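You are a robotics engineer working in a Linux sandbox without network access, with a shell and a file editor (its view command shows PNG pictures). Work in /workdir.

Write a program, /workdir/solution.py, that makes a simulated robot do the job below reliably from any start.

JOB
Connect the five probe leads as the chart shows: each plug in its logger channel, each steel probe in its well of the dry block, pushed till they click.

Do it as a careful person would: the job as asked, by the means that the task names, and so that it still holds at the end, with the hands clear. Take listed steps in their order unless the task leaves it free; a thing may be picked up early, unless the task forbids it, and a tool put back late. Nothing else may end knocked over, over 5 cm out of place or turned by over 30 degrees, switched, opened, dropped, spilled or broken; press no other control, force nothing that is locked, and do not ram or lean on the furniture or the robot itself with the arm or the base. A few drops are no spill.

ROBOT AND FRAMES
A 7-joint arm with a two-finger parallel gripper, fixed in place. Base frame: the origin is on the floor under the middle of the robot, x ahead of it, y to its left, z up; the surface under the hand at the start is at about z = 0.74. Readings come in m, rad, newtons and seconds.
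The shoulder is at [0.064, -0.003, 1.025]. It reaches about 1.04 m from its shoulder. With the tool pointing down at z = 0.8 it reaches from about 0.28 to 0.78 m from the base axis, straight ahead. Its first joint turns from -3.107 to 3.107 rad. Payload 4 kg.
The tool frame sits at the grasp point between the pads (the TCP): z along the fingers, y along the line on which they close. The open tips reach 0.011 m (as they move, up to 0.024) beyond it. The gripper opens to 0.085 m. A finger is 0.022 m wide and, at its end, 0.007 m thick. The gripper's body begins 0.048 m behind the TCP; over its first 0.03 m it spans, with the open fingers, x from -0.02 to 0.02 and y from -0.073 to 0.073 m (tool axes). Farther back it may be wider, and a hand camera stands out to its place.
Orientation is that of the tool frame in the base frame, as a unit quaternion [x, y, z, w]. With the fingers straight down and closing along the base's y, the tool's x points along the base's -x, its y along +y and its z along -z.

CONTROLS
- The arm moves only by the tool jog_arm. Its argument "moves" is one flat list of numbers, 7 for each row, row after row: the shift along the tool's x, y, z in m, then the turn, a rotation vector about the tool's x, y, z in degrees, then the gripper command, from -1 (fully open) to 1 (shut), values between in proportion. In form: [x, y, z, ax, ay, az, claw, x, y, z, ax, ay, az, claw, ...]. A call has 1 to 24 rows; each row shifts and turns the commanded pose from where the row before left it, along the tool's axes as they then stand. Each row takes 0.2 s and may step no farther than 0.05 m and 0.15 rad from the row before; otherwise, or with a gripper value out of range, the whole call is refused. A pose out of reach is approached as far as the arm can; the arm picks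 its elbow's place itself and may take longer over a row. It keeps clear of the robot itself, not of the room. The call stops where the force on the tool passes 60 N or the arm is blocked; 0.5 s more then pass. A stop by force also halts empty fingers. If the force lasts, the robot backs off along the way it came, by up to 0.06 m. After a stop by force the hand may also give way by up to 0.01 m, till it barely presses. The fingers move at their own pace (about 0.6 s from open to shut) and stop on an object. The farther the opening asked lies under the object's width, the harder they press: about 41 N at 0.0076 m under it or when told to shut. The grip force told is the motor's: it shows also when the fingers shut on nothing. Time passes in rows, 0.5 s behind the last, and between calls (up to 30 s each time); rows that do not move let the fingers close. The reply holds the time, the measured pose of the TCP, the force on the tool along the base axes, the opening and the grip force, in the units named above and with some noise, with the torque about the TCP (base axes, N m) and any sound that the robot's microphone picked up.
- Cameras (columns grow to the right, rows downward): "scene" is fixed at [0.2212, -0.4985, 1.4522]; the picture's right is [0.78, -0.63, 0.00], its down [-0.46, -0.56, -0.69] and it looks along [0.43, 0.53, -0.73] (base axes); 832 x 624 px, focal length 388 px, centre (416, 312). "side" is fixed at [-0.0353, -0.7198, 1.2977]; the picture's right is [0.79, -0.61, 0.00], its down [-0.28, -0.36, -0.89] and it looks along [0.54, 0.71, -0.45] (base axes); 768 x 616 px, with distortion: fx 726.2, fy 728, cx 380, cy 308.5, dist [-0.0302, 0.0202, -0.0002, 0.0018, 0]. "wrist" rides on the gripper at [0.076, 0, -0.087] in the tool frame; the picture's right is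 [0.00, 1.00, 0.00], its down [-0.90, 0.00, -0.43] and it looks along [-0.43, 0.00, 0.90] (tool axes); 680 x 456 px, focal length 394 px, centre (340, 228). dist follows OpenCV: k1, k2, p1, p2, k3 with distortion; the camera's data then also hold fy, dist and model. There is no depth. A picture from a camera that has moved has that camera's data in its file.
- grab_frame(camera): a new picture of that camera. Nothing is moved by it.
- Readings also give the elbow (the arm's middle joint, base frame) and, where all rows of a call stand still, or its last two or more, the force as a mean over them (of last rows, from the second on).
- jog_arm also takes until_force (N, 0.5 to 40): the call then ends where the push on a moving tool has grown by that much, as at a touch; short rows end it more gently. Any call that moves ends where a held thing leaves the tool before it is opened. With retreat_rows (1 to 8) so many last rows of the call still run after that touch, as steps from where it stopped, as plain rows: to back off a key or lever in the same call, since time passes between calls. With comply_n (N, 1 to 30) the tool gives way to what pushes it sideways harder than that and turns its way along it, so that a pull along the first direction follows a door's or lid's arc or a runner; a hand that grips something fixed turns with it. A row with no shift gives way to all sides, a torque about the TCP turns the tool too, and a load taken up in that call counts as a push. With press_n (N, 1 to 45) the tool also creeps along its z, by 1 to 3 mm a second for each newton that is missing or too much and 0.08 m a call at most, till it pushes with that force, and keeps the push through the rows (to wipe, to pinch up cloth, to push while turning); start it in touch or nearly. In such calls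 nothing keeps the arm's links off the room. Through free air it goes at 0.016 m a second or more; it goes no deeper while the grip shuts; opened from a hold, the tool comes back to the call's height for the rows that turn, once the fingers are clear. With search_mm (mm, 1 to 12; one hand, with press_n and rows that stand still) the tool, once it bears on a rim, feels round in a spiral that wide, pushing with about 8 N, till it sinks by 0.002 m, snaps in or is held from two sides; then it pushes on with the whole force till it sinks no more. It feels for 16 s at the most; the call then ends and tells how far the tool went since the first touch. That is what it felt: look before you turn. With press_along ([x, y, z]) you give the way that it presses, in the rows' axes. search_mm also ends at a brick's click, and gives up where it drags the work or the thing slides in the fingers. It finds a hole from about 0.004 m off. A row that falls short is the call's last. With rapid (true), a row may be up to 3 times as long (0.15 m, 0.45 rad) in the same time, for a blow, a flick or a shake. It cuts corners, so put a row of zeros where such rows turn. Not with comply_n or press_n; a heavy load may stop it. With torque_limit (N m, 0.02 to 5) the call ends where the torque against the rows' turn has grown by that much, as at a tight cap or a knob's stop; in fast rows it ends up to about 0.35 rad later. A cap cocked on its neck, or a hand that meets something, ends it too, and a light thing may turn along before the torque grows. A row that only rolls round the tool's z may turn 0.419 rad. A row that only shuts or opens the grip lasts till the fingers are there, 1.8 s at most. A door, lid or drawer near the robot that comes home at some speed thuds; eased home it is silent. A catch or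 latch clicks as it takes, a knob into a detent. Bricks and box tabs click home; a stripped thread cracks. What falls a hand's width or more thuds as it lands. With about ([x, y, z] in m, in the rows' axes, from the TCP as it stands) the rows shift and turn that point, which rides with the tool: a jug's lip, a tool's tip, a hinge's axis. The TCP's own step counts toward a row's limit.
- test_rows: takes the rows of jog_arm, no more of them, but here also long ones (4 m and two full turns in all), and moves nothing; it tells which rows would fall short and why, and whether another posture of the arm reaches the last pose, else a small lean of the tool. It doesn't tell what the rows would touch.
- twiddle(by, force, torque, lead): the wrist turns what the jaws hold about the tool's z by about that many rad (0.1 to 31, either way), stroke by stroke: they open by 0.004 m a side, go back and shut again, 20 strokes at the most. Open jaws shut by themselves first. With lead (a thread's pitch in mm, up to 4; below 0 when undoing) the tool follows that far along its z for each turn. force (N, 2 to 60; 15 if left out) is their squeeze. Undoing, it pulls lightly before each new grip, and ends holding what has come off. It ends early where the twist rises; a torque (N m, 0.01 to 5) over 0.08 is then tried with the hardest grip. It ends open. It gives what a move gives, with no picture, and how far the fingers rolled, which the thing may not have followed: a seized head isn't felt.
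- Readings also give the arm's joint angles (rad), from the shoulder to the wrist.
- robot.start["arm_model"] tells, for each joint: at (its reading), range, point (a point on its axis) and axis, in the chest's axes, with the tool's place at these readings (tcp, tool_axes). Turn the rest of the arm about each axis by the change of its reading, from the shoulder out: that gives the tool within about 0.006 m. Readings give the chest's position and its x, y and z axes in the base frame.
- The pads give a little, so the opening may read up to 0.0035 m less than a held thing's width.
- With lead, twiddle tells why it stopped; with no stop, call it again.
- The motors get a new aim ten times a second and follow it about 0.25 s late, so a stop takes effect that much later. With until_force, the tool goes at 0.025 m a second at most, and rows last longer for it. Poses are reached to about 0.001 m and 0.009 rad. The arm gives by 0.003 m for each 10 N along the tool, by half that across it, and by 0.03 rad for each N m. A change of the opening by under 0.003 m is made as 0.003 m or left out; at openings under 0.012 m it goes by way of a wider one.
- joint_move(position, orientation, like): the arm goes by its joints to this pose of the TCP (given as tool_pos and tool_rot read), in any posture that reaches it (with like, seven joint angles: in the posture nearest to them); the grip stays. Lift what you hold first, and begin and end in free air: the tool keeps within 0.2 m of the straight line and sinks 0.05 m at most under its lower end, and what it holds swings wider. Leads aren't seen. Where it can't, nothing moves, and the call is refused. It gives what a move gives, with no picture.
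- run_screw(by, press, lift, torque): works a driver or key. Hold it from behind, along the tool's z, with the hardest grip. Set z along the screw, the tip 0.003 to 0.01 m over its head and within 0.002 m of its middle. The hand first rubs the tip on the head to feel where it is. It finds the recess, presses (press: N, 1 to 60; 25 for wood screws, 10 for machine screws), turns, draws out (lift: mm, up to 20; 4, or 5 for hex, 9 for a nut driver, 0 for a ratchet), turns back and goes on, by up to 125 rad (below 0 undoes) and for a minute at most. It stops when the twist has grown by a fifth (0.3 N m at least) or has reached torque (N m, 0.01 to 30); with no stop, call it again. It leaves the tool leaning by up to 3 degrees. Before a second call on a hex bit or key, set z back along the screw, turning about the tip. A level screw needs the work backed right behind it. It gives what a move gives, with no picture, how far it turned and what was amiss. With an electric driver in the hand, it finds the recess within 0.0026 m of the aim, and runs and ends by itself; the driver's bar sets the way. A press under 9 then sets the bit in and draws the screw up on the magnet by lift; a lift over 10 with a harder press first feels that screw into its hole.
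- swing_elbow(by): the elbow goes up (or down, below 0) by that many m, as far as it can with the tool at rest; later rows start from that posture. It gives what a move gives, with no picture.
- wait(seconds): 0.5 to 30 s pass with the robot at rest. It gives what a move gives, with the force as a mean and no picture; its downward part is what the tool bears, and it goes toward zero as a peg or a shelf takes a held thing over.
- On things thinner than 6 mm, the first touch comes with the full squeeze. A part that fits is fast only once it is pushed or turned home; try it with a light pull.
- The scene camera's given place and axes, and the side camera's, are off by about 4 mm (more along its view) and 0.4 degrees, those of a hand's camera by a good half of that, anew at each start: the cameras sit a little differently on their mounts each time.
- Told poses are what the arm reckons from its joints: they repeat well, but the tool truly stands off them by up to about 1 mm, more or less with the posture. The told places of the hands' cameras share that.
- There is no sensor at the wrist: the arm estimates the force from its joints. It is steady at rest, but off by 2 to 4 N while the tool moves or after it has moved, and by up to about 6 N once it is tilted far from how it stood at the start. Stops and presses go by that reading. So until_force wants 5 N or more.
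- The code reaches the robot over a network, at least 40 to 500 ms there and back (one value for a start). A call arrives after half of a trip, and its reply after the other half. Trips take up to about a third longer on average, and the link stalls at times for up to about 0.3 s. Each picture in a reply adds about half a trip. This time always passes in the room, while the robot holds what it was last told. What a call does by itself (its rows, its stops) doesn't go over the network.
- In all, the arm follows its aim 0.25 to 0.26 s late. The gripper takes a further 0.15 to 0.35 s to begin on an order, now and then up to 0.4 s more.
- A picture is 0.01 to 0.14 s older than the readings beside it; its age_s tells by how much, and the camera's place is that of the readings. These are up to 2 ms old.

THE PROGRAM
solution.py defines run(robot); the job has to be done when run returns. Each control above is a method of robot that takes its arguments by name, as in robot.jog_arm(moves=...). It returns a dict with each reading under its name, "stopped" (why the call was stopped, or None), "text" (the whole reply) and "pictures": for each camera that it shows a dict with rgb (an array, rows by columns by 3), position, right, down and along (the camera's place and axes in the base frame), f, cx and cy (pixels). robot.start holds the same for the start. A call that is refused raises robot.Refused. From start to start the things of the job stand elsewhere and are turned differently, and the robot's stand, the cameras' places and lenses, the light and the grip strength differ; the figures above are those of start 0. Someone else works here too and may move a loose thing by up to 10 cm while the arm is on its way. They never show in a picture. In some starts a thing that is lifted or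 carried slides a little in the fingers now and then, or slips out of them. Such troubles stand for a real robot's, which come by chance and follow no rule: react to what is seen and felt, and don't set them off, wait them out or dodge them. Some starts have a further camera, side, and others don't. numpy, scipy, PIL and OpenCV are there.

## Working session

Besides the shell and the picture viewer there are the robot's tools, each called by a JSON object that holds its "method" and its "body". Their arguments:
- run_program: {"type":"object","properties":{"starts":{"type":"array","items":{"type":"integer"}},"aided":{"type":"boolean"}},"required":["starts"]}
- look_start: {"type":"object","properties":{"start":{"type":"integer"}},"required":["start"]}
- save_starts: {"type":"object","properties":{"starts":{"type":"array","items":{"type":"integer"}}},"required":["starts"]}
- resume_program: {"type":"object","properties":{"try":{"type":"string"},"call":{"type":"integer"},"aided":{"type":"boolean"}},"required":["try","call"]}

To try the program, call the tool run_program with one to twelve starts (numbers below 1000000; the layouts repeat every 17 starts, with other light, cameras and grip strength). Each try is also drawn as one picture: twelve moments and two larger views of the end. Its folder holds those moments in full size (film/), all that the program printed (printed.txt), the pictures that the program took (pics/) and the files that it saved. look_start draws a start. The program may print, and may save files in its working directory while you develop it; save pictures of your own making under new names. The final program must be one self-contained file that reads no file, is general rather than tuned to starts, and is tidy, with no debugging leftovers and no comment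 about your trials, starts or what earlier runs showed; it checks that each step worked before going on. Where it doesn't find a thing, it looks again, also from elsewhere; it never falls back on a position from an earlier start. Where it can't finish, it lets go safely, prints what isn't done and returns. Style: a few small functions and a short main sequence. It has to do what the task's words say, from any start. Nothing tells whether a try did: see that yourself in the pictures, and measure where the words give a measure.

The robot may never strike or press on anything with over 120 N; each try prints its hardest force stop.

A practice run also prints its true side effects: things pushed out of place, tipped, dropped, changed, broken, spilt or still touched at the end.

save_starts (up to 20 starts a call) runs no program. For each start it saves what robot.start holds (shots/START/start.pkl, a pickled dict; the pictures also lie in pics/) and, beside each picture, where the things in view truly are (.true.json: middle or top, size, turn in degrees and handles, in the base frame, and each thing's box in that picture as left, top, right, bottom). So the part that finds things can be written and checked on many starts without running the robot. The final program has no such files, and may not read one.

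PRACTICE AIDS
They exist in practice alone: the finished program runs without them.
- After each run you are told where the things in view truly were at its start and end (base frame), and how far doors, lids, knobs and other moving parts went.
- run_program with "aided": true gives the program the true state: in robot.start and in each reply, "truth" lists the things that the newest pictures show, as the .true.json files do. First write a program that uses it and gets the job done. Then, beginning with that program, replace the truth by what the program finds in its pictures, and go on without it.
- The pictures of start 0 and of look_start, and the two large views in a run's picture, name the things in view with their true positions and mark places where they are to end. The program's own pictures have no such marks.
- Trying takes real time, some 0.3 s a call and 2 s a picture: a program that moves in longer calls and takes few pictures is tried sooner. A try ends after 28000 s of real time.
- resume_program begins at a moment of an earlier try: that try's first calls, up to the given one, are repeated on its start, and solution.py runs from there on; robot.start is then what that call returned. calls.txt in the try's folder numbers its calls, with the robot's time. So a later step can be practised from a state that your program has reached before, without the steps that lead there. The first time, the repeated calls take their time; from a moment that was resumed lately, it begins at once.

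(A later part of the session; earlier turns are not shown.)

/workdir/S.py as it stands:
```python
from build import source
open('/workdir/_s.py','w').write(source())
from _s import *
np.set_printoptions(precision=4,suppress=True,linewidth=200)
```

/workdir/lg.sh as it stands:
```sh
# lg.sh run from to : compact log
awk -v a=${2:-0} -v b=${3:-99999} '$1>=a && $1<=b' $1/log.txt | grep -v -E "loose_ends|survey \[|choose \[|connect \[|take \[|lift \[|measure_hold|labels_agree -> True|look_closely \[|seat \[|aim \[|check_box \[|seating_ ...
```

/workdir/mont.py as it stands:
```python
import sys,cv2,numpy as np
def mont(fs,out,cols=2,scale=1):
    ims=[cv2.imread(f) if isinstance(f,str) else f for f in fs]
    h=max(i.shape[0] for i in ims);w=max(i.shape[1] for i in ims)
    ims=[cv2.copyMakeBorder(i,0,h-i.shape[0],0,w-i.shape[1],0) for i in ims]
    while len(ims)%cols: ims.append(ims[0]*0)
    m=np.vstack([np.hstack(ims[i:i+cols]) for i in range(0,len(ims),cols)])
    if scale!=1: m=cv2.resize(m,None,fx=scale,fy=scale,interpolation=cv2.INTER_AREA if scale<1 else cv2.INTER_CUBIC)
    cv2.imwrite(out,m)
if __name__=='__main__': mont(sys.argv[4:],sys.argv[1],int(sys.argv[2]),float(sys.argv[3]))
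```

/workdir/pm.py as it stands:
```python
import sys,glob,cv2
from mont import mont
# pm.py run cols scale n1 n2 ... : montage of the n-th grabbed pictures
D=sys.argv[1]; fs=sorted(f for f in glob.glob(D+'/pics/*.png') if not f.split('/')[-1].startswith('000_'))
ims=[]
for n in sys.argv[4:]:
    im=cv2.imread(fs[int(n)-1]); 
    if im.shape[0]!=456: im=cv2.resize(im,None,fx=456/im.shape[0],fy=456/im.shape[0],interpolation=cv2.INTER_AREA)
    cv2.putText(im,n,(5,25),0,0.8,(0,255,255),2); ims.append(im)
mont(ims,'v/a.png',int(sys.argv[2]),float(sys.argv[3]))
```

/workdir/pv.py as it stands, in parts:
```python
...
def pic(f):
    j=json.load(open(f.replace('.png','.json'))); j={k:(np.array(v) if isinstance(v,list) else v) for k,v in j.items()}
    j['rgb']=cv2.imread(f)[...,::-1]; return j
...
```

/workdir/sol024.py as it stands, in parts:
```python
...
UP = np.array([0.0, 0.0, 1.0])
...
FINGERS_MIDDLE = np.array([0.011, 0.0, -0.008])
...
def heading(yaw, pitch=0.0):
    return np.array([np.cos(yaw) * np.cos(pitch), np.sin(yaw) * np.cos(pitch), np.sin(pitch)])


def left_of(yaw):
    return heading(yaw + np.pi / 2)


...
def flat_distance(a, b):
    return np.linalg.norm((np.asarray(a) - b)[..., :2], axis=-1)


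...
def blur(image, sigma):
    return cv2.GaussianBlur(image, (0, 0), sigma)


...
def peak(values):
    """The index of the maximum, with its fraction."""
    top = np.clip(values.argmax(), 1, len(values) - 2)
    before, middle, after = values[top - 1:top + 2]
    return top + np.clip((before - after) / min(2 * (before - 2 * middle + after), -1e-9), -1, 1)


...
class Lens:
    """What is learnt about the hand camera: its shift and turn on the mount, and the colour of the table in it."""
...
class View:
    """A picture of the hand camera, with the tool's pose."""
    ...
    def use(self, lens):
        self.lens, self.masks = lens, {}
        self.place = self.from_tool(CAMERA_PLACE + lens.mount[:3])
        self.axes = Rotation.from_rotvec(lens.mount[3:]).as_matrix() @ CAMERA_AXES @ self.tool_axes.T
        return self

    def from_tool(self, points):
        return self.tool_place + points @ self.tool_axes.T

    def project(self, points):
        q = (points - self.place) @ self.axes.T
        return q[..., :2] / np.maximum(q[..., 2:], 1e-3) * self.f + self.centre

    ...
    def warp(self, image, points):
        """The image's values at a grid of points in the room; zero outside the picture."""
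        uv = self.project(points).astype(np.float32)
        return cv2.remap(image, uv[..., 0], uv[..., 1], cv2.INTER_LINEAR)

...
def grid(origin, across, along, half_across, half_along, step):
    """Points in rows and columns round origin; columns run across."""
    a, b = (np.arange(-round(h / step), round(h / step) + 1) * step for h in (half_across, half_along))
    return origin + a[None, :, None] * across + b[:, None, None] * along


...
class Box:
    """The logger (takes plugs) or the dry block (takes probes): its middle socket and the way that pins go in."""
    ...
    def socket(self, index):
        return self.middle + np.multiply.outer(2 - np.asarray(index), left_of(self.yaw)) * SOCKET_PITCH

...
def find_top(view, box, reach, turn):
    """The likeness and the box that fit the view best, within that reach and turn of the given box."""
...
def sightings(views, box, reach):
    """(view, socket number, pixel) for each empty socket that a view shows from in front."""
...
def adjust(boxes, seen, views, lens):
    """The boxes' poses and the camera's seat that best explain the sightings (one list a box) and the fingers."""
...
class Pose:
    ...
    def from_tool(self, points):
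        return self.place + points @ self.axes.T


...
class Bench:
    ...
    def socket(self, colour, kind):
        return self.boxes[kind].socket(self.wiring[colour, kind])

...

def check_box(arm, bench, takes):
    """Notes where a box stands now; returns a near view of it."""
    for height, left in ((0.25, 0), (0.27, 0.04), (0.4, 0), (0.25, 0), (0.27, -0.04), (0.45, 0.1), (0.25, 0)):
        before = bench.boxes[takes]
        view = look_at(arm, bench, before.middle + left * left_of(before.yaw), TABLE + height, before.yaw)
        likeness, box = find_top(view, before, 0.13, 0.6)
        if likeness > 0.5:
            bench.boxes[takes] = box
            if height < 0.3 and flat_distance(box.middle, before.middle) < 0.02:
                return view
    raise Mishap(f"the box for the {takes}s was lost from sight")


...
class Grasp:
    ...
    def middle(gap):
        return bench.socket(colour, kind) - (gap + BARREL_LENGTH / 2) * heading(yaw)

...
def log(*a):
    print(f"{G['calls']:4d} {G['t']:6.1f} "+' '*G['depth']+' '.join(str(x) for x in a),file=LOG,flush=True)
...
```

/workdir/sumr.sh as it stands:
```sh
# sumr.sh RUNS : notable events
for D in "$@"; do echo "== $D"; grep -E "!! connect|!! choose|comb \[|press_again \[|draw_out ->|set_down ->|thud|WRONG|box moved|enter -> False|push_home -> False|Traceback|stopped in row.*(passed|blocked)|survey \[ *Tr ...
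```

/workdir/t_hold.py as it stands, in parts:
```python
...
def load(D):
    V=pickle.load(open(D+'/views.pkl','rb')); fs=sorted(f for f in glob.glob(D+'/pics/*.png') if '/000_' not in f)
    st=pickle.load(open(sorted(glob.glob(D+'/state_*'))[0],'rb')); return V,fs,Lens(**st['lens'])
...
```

View /workdir/runs/024_start22/film.png

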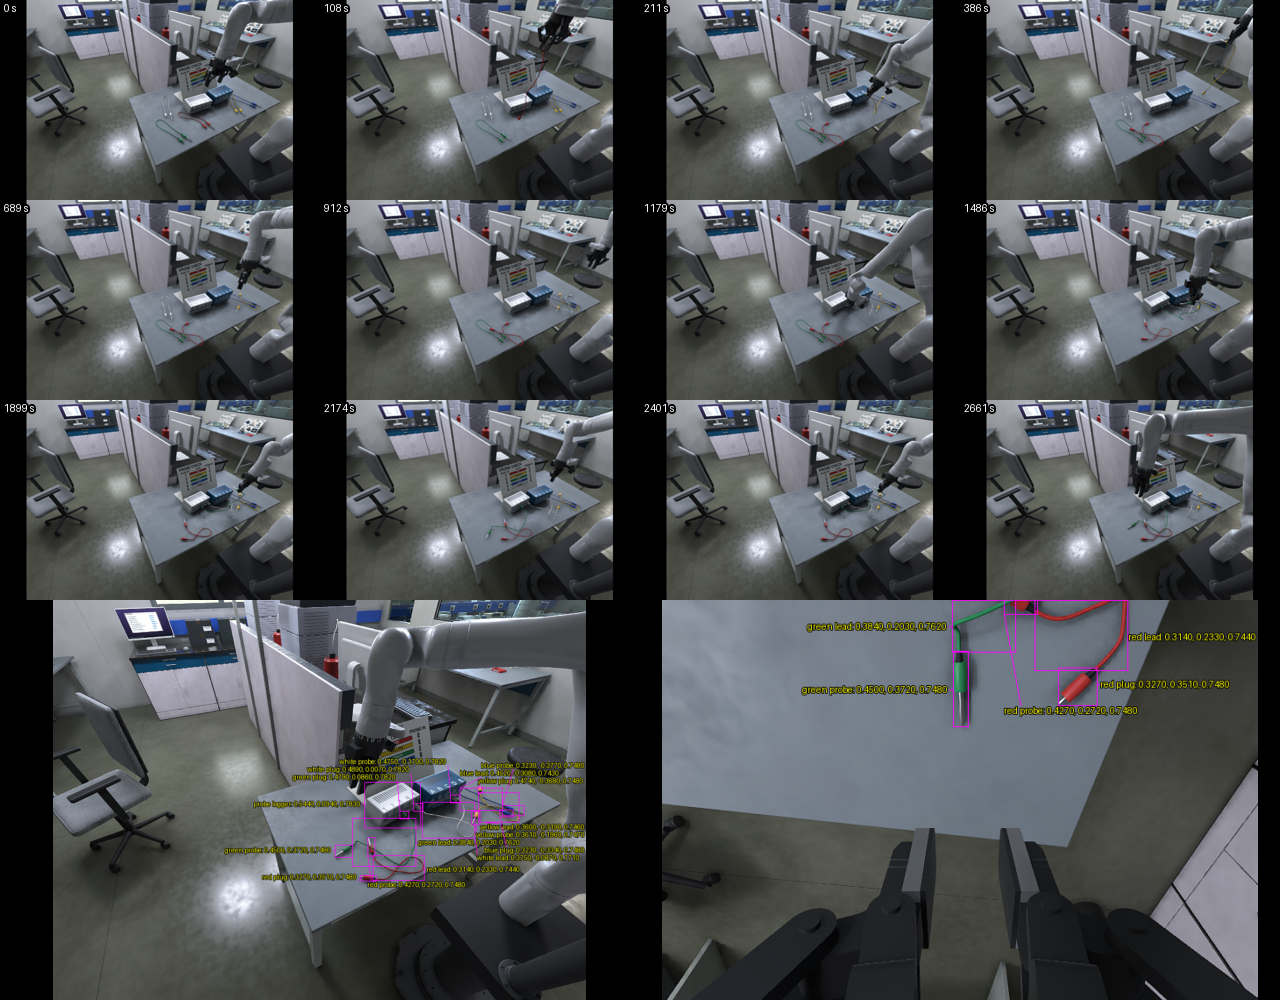

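```bash
cd /workdir && W=220 bash lg.sh runs/024_start22 0 135 | grep -v "^ *[0-9]* [0-9.]* \. \[" | head -120
```

```text
 1 1.0 . SWIVEL [-0.321, 0.283, -0.99, 1.421, 0.237, 1.557, 2.489] [0.4119, 0.1534, 1.1202]
 2 3.7 find_boxes [ ]
 4 6.1 view 1 P([0.2015 0.3118 1.1195] y0.70 t-0.05 r-0.03) q3,7 -0.588 2.606
 6 8.2 view 2 P([0.3688 0.1468 1.12 ] y-0.00 t-0.06 r-0.02) q3,7 -0.265 2.663
 8 10.4 view 3 P([ 0.3914 -0.0851 1.1203] y-0.70 t-0.05 r-0.03) q3,7 0.061 2.7
 8 10.4 find_box [ [ ] plug]
 8 10.4 find_box -> B(plug [0.4736 0.1012] -4.14)
 8 10.4 find_box [ [ ] probe]
 8 10.4 find_box -> B(probe [ 0.4748 -0.1269] 0.29)
 10 37.3 view 4 P([ 0.4762 -0.1281 0.9894] y-0.70 t0.00 r0.00) q3,7 0.11 2.791
 13 40.7 view 5 P([ 0.4046 -0.1278 0.9994] y-0.75 t0.10 r-0.01) q3,7 0.106 2.705
 15 42.0 view 6 P([ 0.4266 -0.1268 0.9007] y-0.74 t0.10 r0.00) q3,7 0.087 2.7
 18 46.1 view 7 P([0.4751 0.1011 0.9904] y-0.16 t-0.00 r0.00) q3,7 -0.124 2.709
 21 49.5 view 8 P([0.4052 0.1058 0.9993] y-0.10 t0.10 r-0.00) q3,7 -0.182 2.651
 23 50.9 view 9 P([0.4245 0.105 0.9 ] y-0.12 t0.09 r-0.00) q3,7 -0.168 2.59
 23 50.9 [B(plug [0.4748 0.1023] -3.44) B(probe [ 0.4758 -0.1262] 0.87)] Lens(mount=array([ 0.0005, 0.0006, 0.0002, 0.0031, -0.0021, 0.0095]), table_colour=array([110.9135, 120.2155, 131.3286], dtype=float32))
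 23 50.9 study_chart [ ]
 26 54.8 view 10 P([0.5183 0.0118 1.1197] y-0.13 t0.34 r-0.04) q3,7 -0.113 2.873
 28 56.3 view 11 P([0.4967 0.0582 1.1199] y-0.01 t0.28 r-0.05) q3,7 -0.169 2.885
 30 58.3 view 12 P([ 0.513 -0.0193 1.1204] y-0.27 t0.35 r-0.07) q3,7 -0.093 2.74
 30 58.3 read_chart -> [Chart(foot=array([ 0.6184, -0.0384, 0.746 ]), yaw=np.float64(0.08859899619816433)) {('red', 'plug'): 0, ('red', 'probe'): 2, ('yellow', 'plug'): 1, ('yellow', 'probe'): 0, ('green', 'plug'): 2, ('
 33 62.0 view 13 P([ 0.5533 -0.3542 1.0507] y-1.04 t0.00 r-0.00) q3,7 0.154 2.775
 35 64.0 view 14 P([ 0.3801 -0.3178 1.0504] y-1.21 t0.00 r0.00) q3,7 0.218 2.787
 37 67.1 view 15 P([0.3536 0.0004 1.0513] y-0.43 t-0.15 r-0.07) q3,7 -0.168 2.691
 39 70.0 view 16 P([0.3793 0.3122 1.0507] y0.35 t0.01 r0.00) q3,7 -0.473 2.566
 41 72.0 view 17 P([0.5605 0.3414 1.0492] y0.19 t-0.00 r-0.00) q3,7 -0.375 2.615
 41 72.0 find_front_edge -> [[ 0.2704 -0.0075 0.74 ] 0.0124]
 41 72.0 OPT red [(0.6, 1, 1115), (2.1, 1, 966)]
 41 72.0 OPT yellow [(0.0, 1, 861), (0.5, 1, 628)]
 41 72.0 OPT green [(0.5, 1, 1158), (1.9, 1, 962)]
 41 72.0 OPT blue [(0.3, 1, 2421), (0.7, 1, 1550)]
 41 72.0 OPT white [(0.0, 1, 1762), (0.0, 1, 1165)]
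 41 72.0 choose -> [G(E(red [0.3504 0.1264] y3.27 q1116) P([0.3584 0.1244 0.7663] y-3.02 t0.14 r0.00) direct=True c0.61) [0.3453 0.1658 0.747 ]]
 45 88.0 view 18 P([0.3579 0.1247 0.8754] y-3.02 t0.14 r-0.00) q3,7 0.225 -0.089
 45 88.0 look_closely -> G(E(red [0.3542 0.1189] y3.26 q1776) P([0.3623 0.1169 0.7663] y-3.02 t0.14 r0.00) direct=True c1.36)
 51 97.9 take -> G(E(red [0.3542 0.1189] y3.26 q1776) P([0.3619 0.1162 0.7671] y-3.02 t0.14 r-0.00) direct=True c1.36)
 54 99.9 view 19 P([0.362 0.1159 0.797 ] y-3.02 t0.14 r-0.00) q3,7 0.175 -0.005
 54 99.9 long_pin_edges -> 0.2435816
 56 101.2 view 20 P([0.3625 0.1164 0.827 ] y-3.02 t0.15 r-0.00) q3,7 0.222 -0.014
 56 101.2 long_pin_edges -> 0.05587384
 58 102.5 view 21 P([0.3613 0.1162 0.8675] y-3.02 t0.14 r0.00) q3,7 0.243 -0.059
 58 102.5 long_pin_edges -> 0.04562865
 58 102.5 TRUE probe WRONG KIND tip true-est [ 3.2 0. -0.4] pitch true 0.0 est -0.0 dyaw -0.1
 58 102.5 lift -> H(red plug [-0.0192 -0. 0.0231] t0.142)
 58 102.5 landing_spot -> [0.4052 0.4297 0.74 ]
 58 102.5 carry_hanging [ H(red plug [-0.0192 -0. 0.0231] t0.142) [0.3453 0.1658 0.747 ] [0.4052 0.4297 0.74 ]]
 64 121.5 scene 22 seat
 65 121.5 view 23 P([0.4158 0.1656 0.9172] y-0.05 t0.14 r-0.00) q3,7 -0.105 2.47
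 65 121.5 aim -> [0.4799 0.1827 0.782 ]
 67 126.0 . jog_arm [0.4346, 0.1853, 0.8298] [0.3, 0.8, 2.3] ["UNTIL row 7
 67 126.0 !! seat something is in the way in front of the socket
 67 126.0 set_down [ G(E(red [0.3542 0.1189] y3.26 q1776) P([0.3619 0.1162 0.7671] y-3.02 t0.14 r-0.00) direct=True c1.36) [0.4052 0.4297 0.74 ]]
 67 126.0 carry_tethered [ [0.4052 0.4297 0.74 ] P([0.4118 0.2795 0.9091] y-1.52 t0.14 r-0.00)]
 70 138.1 set_down -> [0.4118 0.2795 0.74 ]
 70 138.1 !! connect something is in the way in front of the socket
 74 144.4 view 24 P([0.4759 0.1029 0.989 ] y-0.16 t-0.00 r0.00) q3,7 -0.035 2.731
 77 148.9 view 25 P([ 0.4789 -0.1279 0.9907] y-0.69 t-0.00 r-0.01) q3,7 0.18 2.808
 81 154.7 view 26 P([ 0.5536 -0.3544 1.0495] y-1.03 t-0.00 r0.00) q3,7 0.284 2.822
 83 156.6 view 27 P([ 0.3789 -0.3174 1.0499] y-1.21 t-0.00 r-0.00) q3,7 0.351 2.833
 85 159.7 view 28 P([0.3536 0.0004 1.0495] y-0.42 t-0.14 r-0.07) q3,7 -0.049 2.705
 87 162.6 view 29 P([0.3815 0.3106 1.0512] y0.35 t0.00 r0.00) q3,7 -0.372 2.604
 89 164.5 view 30 P([0.5612 0.3407 1.0483] y0.18 t-0.01 r0.00) q3,7 -0.255 2.649
 89 164.5 OPT red [(0.0, 1, 1486), (2.6, 1, 961)]
 89 164.5 OPT yellow [(0.0, 1, 848), (0.5, 1, 636)]
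 89 164.5 OPT green [(2.0, 1, 912), (18.1, 0, 744)]
 89 164.5 OPT blue [(0.5, 1, 2391), (1.0, 1, 1480)]
 89 164.5 OPT white [(0.0, 1, 1798), (0.0, 1, 1186)]
 89 164.5 choose -> [G(E(yellow [ 0.3421 -0.199 ] y2.86 q849) P([ 0.3495 -0.2011 0.7663] y-3.42 t0.14 r0.00) direct=True c0.00) [ 0.3535 -0.161 0.747 ]]
 93 178.9 view 31 P([ 0.3496 -0.2013 0.8764] y-3.42 t0.14 r-0.00) q3,7 0.581 0.576
 93 178.9 look_closely -> G(E(yellow [ 0.341 -0.2083] y2.86 q1868) P([ 0.3484 -0.2105 0.7663] y-3.42 t0.14 r0.00) direct=True c0.00)
 98 187.9 take -> G(E(yellow [ 0.341 -0.2083] y2.86 q1868) P([ 0.3482 -0.2108 0.767 ] y-3.42 t0.14 r-0.00) direct=True c0.00)
 101 189.9 view 32 P([ 0.3489 -0.2102 0.7973] y-3.42 t0.14 r-0.00) q3,7 0.48 0.67
 101 189.9 long_pin_edges -> 0.4511402
 103 191.1 view 33 P([ 0.3481 -0.2107 0.8275] y-3.42 t0.14 r-0.00) q3,7 0.536 0.651
 103 191.1 long_pin_edges -> 0.3036293
 105 192.4 view 34 P([ 0.3475 -0.2112 0.8666] y-3.42 t0.14 r-0.00) q3,7 0.571 0.607
 105 192.4 long_pin_edges -> 0.18835092
 105 192.4 TRUE probe tip true-est [ 3.2 -1.1 0.4] pitch true 0.0 est 0.0 dyaw 0.0
 105 192.4 lift -> H(yellow probe [-0.0195 -0. 0.023 ] t0.143)
 105 192.4 landing_spot -> [ 0.4362 -0.3815 0.74 ]
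 105 192.4 carry_hanging [ H(yellow probe [-0.0195 -0. 0.023 ] t0.143) [ 0.3535 -0.161 0.747 ] [ 0.4362 -0.3815 0.74 ]]
 106 198.1 . SWIVEL [0.271, 0.182, 1.145, 0.958, -0.391, 1.901, -1.934] [0.4229, -0.1707, 1.2968]
 111 210.7 scene 35 seat
 112 210.7 view 36 P([ 0.4101 -0.0674 0.9174] y-6.27 t0.14 r-0.00) q3,7 1.346 -2.21
 112 210.7 aim -> [ 0.4716 -0.0475 0.782 ]
 114 215.9 . SWIVEL [0.503, 0.6, 0.93, 2.351, -1.154, 0.565, -1.778] [0.3947, -0.0484, 0.8023]
 115 215.9 view 37 P([ 0.3947 -0.0484 0.8023] y-6.27 t0.14 r-0.00) q3,7 0.93 -1.778
 115 215.9 TRUE probe tip true-est [-1.1 1.5 8. ] pitch true 0.0 est -7.4 dyaw 0.2
 115 215.9 line_up -> P([ 0.4434 -0.0472 0.8002] y-6.27 t0.27 r0.00)
 115 215.9 enter [ P([ 0.4434 -0.0472 0.8002] y-6.27 t0.27 r0.00) 0.0400]
 120 221.8 enter -> False
 120 221.8 draw_out [ P([ 0.4434 -0.0472 0.8002] y-6.27 t0.27 r0.00) 0.0400]
 123 224.8 draw_out -> True
 125 226.0 view 38 P([ 0.3948 -0.0485 0.8015] y-6.27 t0.14 r0.00) q3,7 0.805 -1.843
 125 226.0 TRUE probe tip true-est [-1.3 1.3 7.3] pitch true 0.0 est -7.0 dyaw 0.2
 125 226.0 line_up -> P([ 0.4434 -0.047 0.8004] y-6.27 t0.26 r0.00)
 125 226.0 enter [ P([ 0.4434 -0.0456 0.7996] y-6.27 t0.26 r0.00) 0.0400]
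 127 229.6 enter -> False
 127 229.6 draw_out [ P([ 0.4434 -0.0456 0.7996] y-6.27 t0.26 r0.00) 0.0400]
 130 232.5 draw_out -> True
 132 233.7 view 39 P([ 0.395 -0.0489 0.8019] y-6.26 t0.14 r0.00) q3,7 0.731 -1.881
 132 233.7 TRUE probe tip true-est [-1.6 1.7 7.6] pitch true 0.0 est -7.0 dyaw -0.2
 132 233.7 line_up -> P([ 0.4434 -0.0472 0.8003] y-6.27 t0.26 r0.00)
 132 233.7 enter [ P([ 0.4434 -0.0486 0.7995] y-6.27 t0.26 r0.00) 0.0400]
 135 238.3 enter -> False
 135 238.3 draw_out [ P([ 0.4434 -0.0486 0.7995] y-6.27 t0.26 r0.00) 0.0400]
```

```bash
cd /workdir && for s in 17 18 19 20 21 22 23 24 25 26 27 29; do echo -n "$s "; grep -m1 "Lens(" runs/024_start$s/log.txt | sed -E 's/.*Lens/Lens/'; done; cat t_cal.py; cat pv.py
```

```text
17 Lens(mount=array([-0.0011, -0.0005,  0.0029, -0.0026, -0.0019, -0.0007]), table_colour=array([114.2347, 117.5381, 124.0116], dtype=float32))
18 Lens(mount=array([ 0.0001,  0.0004, -0.0032,  0.0026,  0.0004, -0.002 ]), table_colour=array([105.4398, 120.3742, 132.3083], dtype=float32))
19 Lens(mount=array([ 0.002 , -0.0003, -0.003 , -0.0014,  0.0005,  0.0002]), table_colour=array([106.9695, 112.9526, 118.6671], dtype=float32))
20 Lens(mount=array([ 0.0005,  0.0008, -0.006 ,  0.0037, -0.0043,  0.0045]), table_colour=array([117.2691, 128.4258, 139.1943], dtype=float32))
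21 Lens(mount=array([-0.003 , -0.0005,  0.0018,  0.0003, -0.001 , -0.0004]), table_colour=array([110.3406, 120.1455, 129.9051], dtype=float32))
22 Lens(mount=array([ 0.0005,  0.0006,  0.0002,  0.0031, -0.0021,  0.0095]), table_colour=array([110.9135, 120.2155, 131.3286], dtype=float32))
23 Lens(mount=array([-0.0005, -0.0014, -0.0008,  0.0003,  0.0021, -0.0015]), table_colour=array([120.5841, 130.3591, 139.2924], dtype=float32))
24 Lens(mount=array([-0.0006,  0.0004,  0.0051, -0.0035,  0.0047,  0.0037]), table_colour=array([118.1075, 124.8351, 127.1316], dtype=float32))
25 Lens(mount=array([ 0.0008,  0.0001, -0.0004,  0.004 ,  0.0016, -0.0012]), table_colour=array([102.9233, 106.5502, 109.6166], dtype=float32))
26 Lens(mount=array([-0.0011, -0.0004, -0.0009,  0.0044, -0.0008,  0.    ]), table_colour=array([100.9705, 110.474 , 114.3932], dtype=float32))
27 Lens(mount=array([-0.0007, -0.0022, -0.0022,  0.0003, -0.0009, -0.0029]), table_colour=array([125.399 , 134.073 , 146.3095], dtype=float32))
29 Lens(mount=array([ 0.0004, -0.0026,  0.0009,  0.0033, -0.0019, -0.0008]), table_colour=array([110.1151, 119.7947, 128.9122], dtype=float32))
from t_hold import *
import os
def recal(D):
    f=D+'/lens2.pkl'
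    if os.path.exists(f): return Lens(**pickle.load(open(f,'rb')))
    V,fs,lens=load(D); st=pickle.load(open(sorted(glob.glob(D+'/state_*'))[0],'rb'))
    views=[View(pic(fs[v['n']-1]),lens,v['opening']) for v in V if 'find_boxes' in v['stack']]
    boxes=[Box(**b) for b in st['boxes'].values()]; l=lens
    for reach in (0.007,0.003):
        boxes,l=adjust(boxes,[sightings(views,b,reach) for b in boxes],views,l); views=[v.use(l) for v in views]
    print(D,len(views),(lens.mount*1000).round(1),(l.mount*1000).round(1))
    pickle.dump(l.__dict__,open(f,'wb')); return l
if __name__=='__main__':
    for D in sorted(glob.glob('runs/01[78]_start*')):
        try: recal(D)
        except Exception as e: print(D,repr(e))
from S import *
import json,glob,pickle
def pic(f):
    j=json.load(open(f.replace('.png','.json'))); j={k:(np.array(v) if isinstance(v,list) else v) for k,v in j.items()}
    j['rgb']=cv2.imread(f)[...,::-1]; return j
def wrist(D): return sorted(glob.glob(D+'/pics/*wrist.png'))
def tri(obs):
    A=np.zeros((3,3));b=np.zeros(3)
    for v,uv in obs:
        r=unit(v.ray(uv)); M=np.eye(3)-np.outer(r,r); A+=M; b+=M@v.place
    return np.linalg.solve(A,b)
```

```bash
cd /workdir && cat S.py t_hold.py | head -60; cat > t_cal2.py <<'E'
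from t_hold import *
import sys
def boxes0(D):
    # boxes as check_box found them
    V,fs,lens=load(D); st=pickle.load(open(sorted(glob.glob(D+'/state_*'))[0],'rb'))
    l0=Lens(np.zeros(6),lens.table_colour)
    vs=[(v,View(pic(fs[v['n']-1]),l0,v['opening'])) for v in V if 'find_boxes' in v['stack'] or 'check_box' in v['stack'] and v['call']<30]
    boxes={k:Box(**b) for k,b in st['boxes'].items()}
    for v,w in vs:
        if 'check_box' in v['stack']:
            k=min(boxes,key=lambda k:flat_distance(boxes[k].middle,w.tool_place))
            boxes[k]=find_top(w,boxes[k],0.13,0.6)[1]
    T={k:t for v in V for k,t in v['truth'].items() if v['call']<30}
    return list(boxes.values()),[w for v,w in vs],l0,T
if __name__=='__main__':
  for D in sys.argv[1:]:
    boxes,views,l,T=boxes0(D)
    print(D,[(b.takes,b.middle[:2].round(4),round(np.degrees(b.yaw),2)) for b in boxes])
    for k in T:
        if 'logger' in k or 'block' in k:
            t=T[k]; y=np.radians(t['yaw']+90); print(k,(np.array(t['centre'])-0.05*heading(y))[:2].round(4),t['yaw']+90)
    for reach in (0.007,0.003):
        seen=[sightings(views,b,reach) for b in boxes]
        boxes,l=adjust(boxes,seen,views,l); views=[v.use(l) for v in views]
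        print(reach,(l.mount*1000).round(1),[(b.middle[:2].round(4),round(np.degrees(b.yaw),2)) for b in boxes])
        for b,s in zip(boxes,seen):
            print('  ',b.takes,' '.join(f"{views.index(v)}/{i}:{(v.project(b.socket(i))-p).round(1)}" for v,i,p in s))
E
python3 t_cal2.py runs/024_start22 runs/024_start24; python3 pm.py runs/024_start22 3 0.7 4 5 6 7 8 9 37 23 36
```

```text
from build import source
open('/workdir/_s.py','w').write(source())
from _s import *
np.set_printoptions(precision=4,suppress=True,linewidth=200)
from pv import *
import sys,re
def load(D):
    V=pickle.load(open(D+'/views.pkl','rb')); fs=sorted(f for f in glob.glob(D+'/pics/*.png') if '/000_' not in f)
    st=pickle.load(open(sorted(glob.glob(D+'/state_*'))[0],'rb')); return V,fs,Lens(**st['lens'])
def samples(D,only=None):
    V,fs,lens=load(D)
    for v in V:
        if not 0.012<v['opening']<0.017: continue
        if only and only not in ' '.join(v['stack']): continue
        w=View(pic(fs[v['n']-1]),lens,v['opening']); P=Pose.of(w.tool_place,w.tool_axes,0)
        c=[(np.linalg.norm(np.array(t['centre'])-P.from_tool(np.array([-0.01,0,0.02]))),k,t) for k,t in v['truth'].items() if 'plug' in k or k.endswith('probe')]
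        if not c or min(c,key=lambda x:x[0])[0]>0.025: continue
        _,k,t=min(c,key=lambda x:x[0]); pitch=np.radians(t['tilt']-90)
        front=np.array(t['centre'])+heading(P.yaw,pitch)*(0.015 if 'plug' in k else 0)
        yield v,w,P,k.split(),Hold(*k.split(),(front-P.place)@P.axes*[1,0,1],P.tilt-pitch)
if __name__=='__main__':
  R=[]
  for D in sys.argv[1:]:
    for v,w,P,k,T in samples(D):
        H=measure_hold(w,Hold(*k,np.array([-0.0198,0,0.0223]),0.14)); L=PIN_LENGTH[k[1]]
        res=w.rows-w.project(w.from_tool(T.point(*np.array(RIMS).T)))[:,1]
        e=Pose(np.zeros(3),0,0.14).axes@(H.point(L,0)-T.point(L,0))*1000
        so='enter' in ' '.join(v['stack'])
        R.append([so,*res,e[0],e[2],np.degrees(T.tilt-H.tilt)])
        print(v['n'],k,'SO' if so else '  ','true pitch %.0f'%np.degrees(0.14-T.tilt),'row res',res.round(1),'tip err x,z',e[[0,2]].round(1),'pitch err %.1f'%R[-1][-1])
  R=np.array(R); print(np.median(R,axis=0),np.median(np.abs(R-np.median(R,axis=0)),axis=0)*1.48)
runs/024_start22 [('plug', array([0.4748, 0.1014]), np.float64(-4.14)), ('probe', array([ 0.4753, -0.1271]), np.float64(0.3))]
probe logger [0.4761 0.0985] -4.0
dry block [ 0.475 -0.13 ] 0.0
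0.007 [ 0.7  1.   0.2  3.1 -2.4 10.5] [(array([0.4747, 0.1027]), np.float64(-3.38)), (array([ 0.4759, -0.1258]), np.float64(0.9))]
   plug 0/0:[-0. -0.] 0/1:[-0. -0.] 0/2:[-0.1  0. ] 0/3:[-0.   0.1] 1/0:[-0.1  0.1] 1/1:[-0.1 -0. ] 1/2:[-0.3  0. ] 1/3:[-0.2  0.2] 1/4:[-0.   0.2] 4/4:[ 0.6 -0.6] 7/0:[0.3 0.2] 7/1:[-0.1  0.2] 7/2:[0.  0.2] 7/3:[0.1 0.2] 7/4:[0.1 0.2] 8/0:[ 0.1 -0.2] 8/1:[-0.3 -0.2] 8/2:[-0.2 -0.2] 8/3:[-0.2 -0.2] 8/4:[-0.1 -0.2]
   probe 4/0:[ 0.3 -0.1] 4/1:[0.2 0. ] 4/2:[0.1 0.1] 4/3:[0.2 0. ] 4/4:[ 0.3 -0.1] 5/0:[-0.2 -0.2] 5/1:[-0.4 -0. ] 5/2:[-0.4 -0.1] 5/3:[-0.5  0. ] 5/4:[-0.4 -0.2] 7/0:[-0.1  0.4] 7/1:[0.2 0.4] 7/2:[0.2 0.4] 7/3:[0.3 0.5] 8/0:[-0.  -0.1] 8/1:[ 0.1 -0.2]
0.003 [ 0.5  0.6  0.2  3.1 -2.1  9.5] [(array([0.4748, 0.1023]), np.float64(-3.44)), (array([ 0.4758, -0.1262]), np.float64(0.87))]
   plug 0/0:[ 0. -0.] 0/1:[-0.  0.] 0/2:[-0.1  0. ] 0/3:[-0.   0.1] 1/0:[-0.1  0.1] 1/1:[-0.1 -0. ] 1/2:[-0.2  0.1] 1/3:[-0.2  0.2] 1/4:[0.  0.2] 4/4:[ 0.5 -0.6] 7/0:[0.3 0.2] 7/1:[-0.1  0.2] 7/2:[0.  0.2] 7/3:[0.1 0.2] 7/4:[0.1 0.2] 8/0:[ 0.  -0.2] 8/1:[-0.3 -0.2] 8/2:[-0.2 -0.2] 8/3:[-0.2 -0.2] 8/4:[-0.1 -0.1]
   probe 4/0:[ 0.2 -0.1] 4/1:[0.2 0. ] 4/2:[0.1 0.1] 4/3:[0.3 0.1] 4/4:[ 0.4 -0.1] 5/0:[-0.2 -0.2] 5/1:[-0.4 -0.1] 5/2:[-0.4 -0.1] 5/3:[-0.4  0.1] 5/4:[-0.3 -0.1] 7/0:[-0.   0.4] 7/1:[0.2 0.4] 7/2:[0.3 0.5] 8/0:[ 0.  -0.1] 8/1:[ 0.2 -0.1]
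runs/024_start24 [('plug', array([0.2717, 0.3858]), np.float64(70.54)), ('probe', array([0.4539, 0.2621]), np.float64(40.45))]
probe logger [0.2717 0.3827] 71.0
dry block [0.4533 0.2592] 41.0
0.007 [-0.6  0.4  5.1 -3.4  4.7  3.8] [(array([0.2711, 0.3831]), np.float64(70.71)), (array([0.452 , 0.2598]), np.float64(40.58))]
   plug 1/2:[ 0.1 -0.3] 1/3:[ 0.1 -0.2] 1/4:[ 0.1 -0.2] 4/3:[-0.7  0.4] 4/4:[-0.5  0.2] 5/4:[-0.2  0.2] 7/0:[-0.3 -0. ] 7/1:[-0.2 -0.1] 7/2:[-0.2 -0. ] 7/3:[-0.1 -0. ] 7/4:[-0.2  0. ] 8/0:[ 0.3 -0.1] 8/1:[ 0.3 -0. ] 8/2:[ 0.4 -0.1] 8/3:[0.4 0. ] 8/4:[0.3 0.1]
   probe 0/0:[-0.  -0.1] 0/1:[ 0.1 -0.1] 0/2:[-0.1 -0.1] 0/3:[-0.  -0.1] 0/4:[-0.1 -0.1] 1/0:[ 0.4 -0.3] 1/1:[ 0.1 -0.1] 1/2:[ 0.  -0.2] 1/3:[ 0.  -0.1] 1/4:[-0.3  0.3] 2/4:[ 0.5 -0. ] 4/0:[-0.2  0. ] 4/1:[-0.2  0.1] 4/2:[-0.2 -0. ] 4/3:[-0.2  0.1] 4/4:[-0.  -0.2] 5/0:[ 0.1 -0. ] 5/1:[0.  0.1] 5/2:[ 0. -0.] 5/3:[0. 0.] 5/4:[ 0.1 -0.1] 6/0:[-0.1 -0.1] 6/1:[-0.1 -0. ] 7/0:[-0.1  0. ] 7/1:[-0.1 -0. ] 7/2:[-0.1 -0. ] 7/3:[-0.2  0.1] 7/4:[-0.4  0.1] 8/1:[0.5 0.2] 8/2:[0.3 0.2]
0.003 [-0.6  0.4  5.1 -3.5  4.7  3.7] [(array([0.2711, 0.3831]), np.float64(70.71)), (array([0.452 , 0.2598]), np.float64(40.58))]
   plug 1/2:[ 0.1 -0.3] 1/3:[ 0.1 -0.2] 1/4:[ 0.1 -0.2] 4/3:[-0.7  0.4] 4/4:[-0.5  0.2] 5/4:[-0.2  0.2] 7/0:[-0.3 -0. ] 7/1:[-0.2 -0.1] 7/2:[-0.2 -0. ] 7/3:[-0.1 -0. ] 7/4:[-0.2  0. ] 8/0:[ 0.3 -0.1] 8/1:[ 0.3 -0. ] 8/2:[ 0.5 -0.1] 8/3:[0.4 0. ] 8/4:[0.3 0.1]
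   probe 0/0:[-0.  -0.1] 0/1:[ 0.1 -0.1] 0/2:[-0.1 -0.1] 0/3:[-0.  -0.1] 0/4:[-0.1 -0.1] 1/0:[ 0.4 -0.3] 1/1:[ 0.1 -0.1] 1/2:[ 0.  -0.2] 1/3:[ 0.  -0.1] 1/4:[-0.3  0.3] 2/4:[ 0.5 -0. ] 4/0:[-0.2  0. ] 4/1:[-0.2  0.1] 4/2:[-0.2 -0. ] 4/3:[-0.2  0.1] 4/4:[-0.  -0.2] 5/0:[ 0.1 -0. ] 5/1:[0.  0.1] 5/2:[ 0. -0.] 5/3:[0.1 0. ] 5/4:[ 0.1 -0.1] 6/0:[-0.1 -0.1] 6/1:[-0.1 -0. ] 7/0:[-0.1  0. ] 7/1:[-0.1  0. ] 7/2:[-0.1 -0. ] 7/3:[-0.2  0.1] 7/4:[-0.4  0.1] 8/1:[0.5 0.2] 8/2:[0.3 0.2]
```

View /workdir/v/a.png

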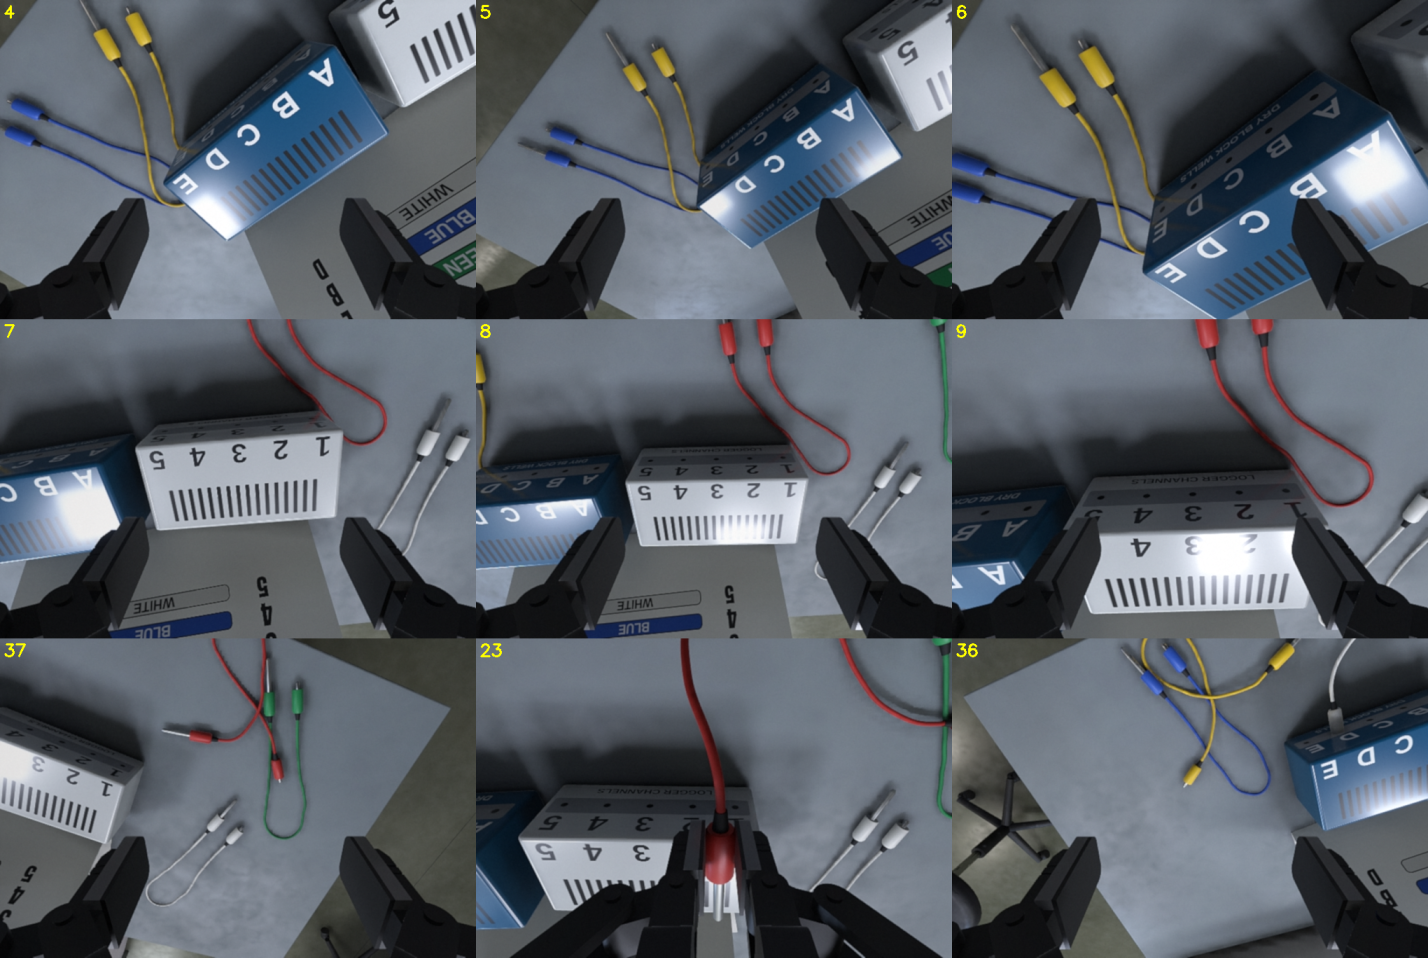

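```bash
cd /workdir && ls runs/024_start22/pics | head -5; sed -i 's/fs=sorted(f for f in glob.glob(D+.\/pics\/\*.png.) if .\/000_. not in f)/fs=sorted((f for f in glob.glob(D+"\/pics\/*.png") if "\/000_" not in f),key=lambda f:int(f.split("\/")[-1].split("_")[0]))/' t_hold.py; grep -n "fs=" t_hold.py; cat pm.py; cat > t_fc.py <<'E'
from t_cal2 import *
import matplotlib; matplotlib.use('Agg')
E
python3 -c "import matplotlib" ; cat > t_fc.py <<'E'
from t_cal2 import *
rows=[]
for D in sys.argv[1:]:
    boxes,views,l,T=boxes0(D)
    view, step = views[0], 0.0002
    points = view.from_tool(grid(FINGERS_MIDDLE, left_of(0), UP, 0.06, 0.016, step))
    E = np.median([np.abs(np.gradient(blur(view.warp(np.log(v.grey + 20), points), 1), axis=1)) for v in views], axis=0)
    im=np.median([view.warp(v.grey,points) for v in views],axis=0)
    edges = E.mean(axis=0) * (np.abs(np.abs(np.arange(-300, 301) * step) - view.opening / 2 - 0.002) < 0.008)
    c=np.convolve(edges,edges); print(D,(peak(c)-600)*step/2*1000,view.opening, c[540:661:6].round(3))
    rows+=[np.hstack([np.clip(im*2,0,255),np.clip(E*2500,0,255)])]
cv2.imwrite('v/a.png',np.vstack(rows))
E
python3 t_fc.py runs/024_start22 runs/024_start24 runs/024_start29 runs/024_start27
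```

```text
000_scene.json
000_scene.png
000_side.json
000_side.png
000_wrist.json
4:    V=pickle.load(open(D+'/views.pkl','rb')); fs=sorted((f for f in glob.glob(D+"/pics/*.png") if "/000_" not in f),key=lambda f:int(f.split("/")[-1].split("_")[0]))
import sys,glob,cv2
from mont import mont
# pm.py run cols scale n1 n2 ... : montage of the n-th grabbed pictures
D=sys.argv[1]; fs=sorted(f for f in glob.glob(D+'/pics/*.png') if not f.split('/')[-1].startswith('000_'))
ims=[]
for n in sys.argv[4:]:
    im=cv2.imread(fs[int(n)-1]); 
    if im.shape[0]!=456: im=cv2.resize(im,None,fx=456/im.shape[0],fy=456/im.shape[0],interpolation=cv2.INTER_AREA)
    cv2.putText(im,n,(5,25),0,0.8,(0,255,255),2); ims.append(im)
mont(ims,'v/a.png',int(sys.argv[2]),float(sys.argv[3]))
runs/024_start22 -1.4809996247291566 0.0853 [0.031 0.043 0.049 0.049 0.037 0.031 0.113 0.137 0.139 0.099 0.091 0.088 0.026 0.026 0.062 0.15  0.074 0.017 0.021 0.02  0.003]
runs/024_start24 -0.07592966109514238 0.0853 [0.025 0.025 0.029 0.034 0.064 0.055 0.087 0.039 0.059 0.055 0.255 0.093 0.062 0.035 0.133 0.064 0.056 0.043 0.045 0.023 0.025]
runs/024_start29 2.4404797106981277 0.0851 [0.029 0.031 0.049 0.048 0.044 0.047 0.075 0.208 0.068 0.066 0.179 0.264 0.059 0.064 0.333 0.059 0.024 0.022 0.119 0.03  0.034]
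runs/024_start27 2.2849160328507425 0.0853 [0.051 0.071 0.075 0.053 0.053 0.152 0.152 0.162 0.144 0.119 0.116 0.277 0.092 0.085 0.27  0.101 0.041 0.046 0.155 0.051 0.02 ]Traceback (most recent call last):
  File "<string>", line 1, in <module>
    import matplotlib
ModuleNotFoundError: No module named 'matplotlib'
[ WARN:0@9.439] global loadsave.cpp:1063 imwrite_ Unsupported depth image for selected encoder is fallbacked to CV_8U.
```

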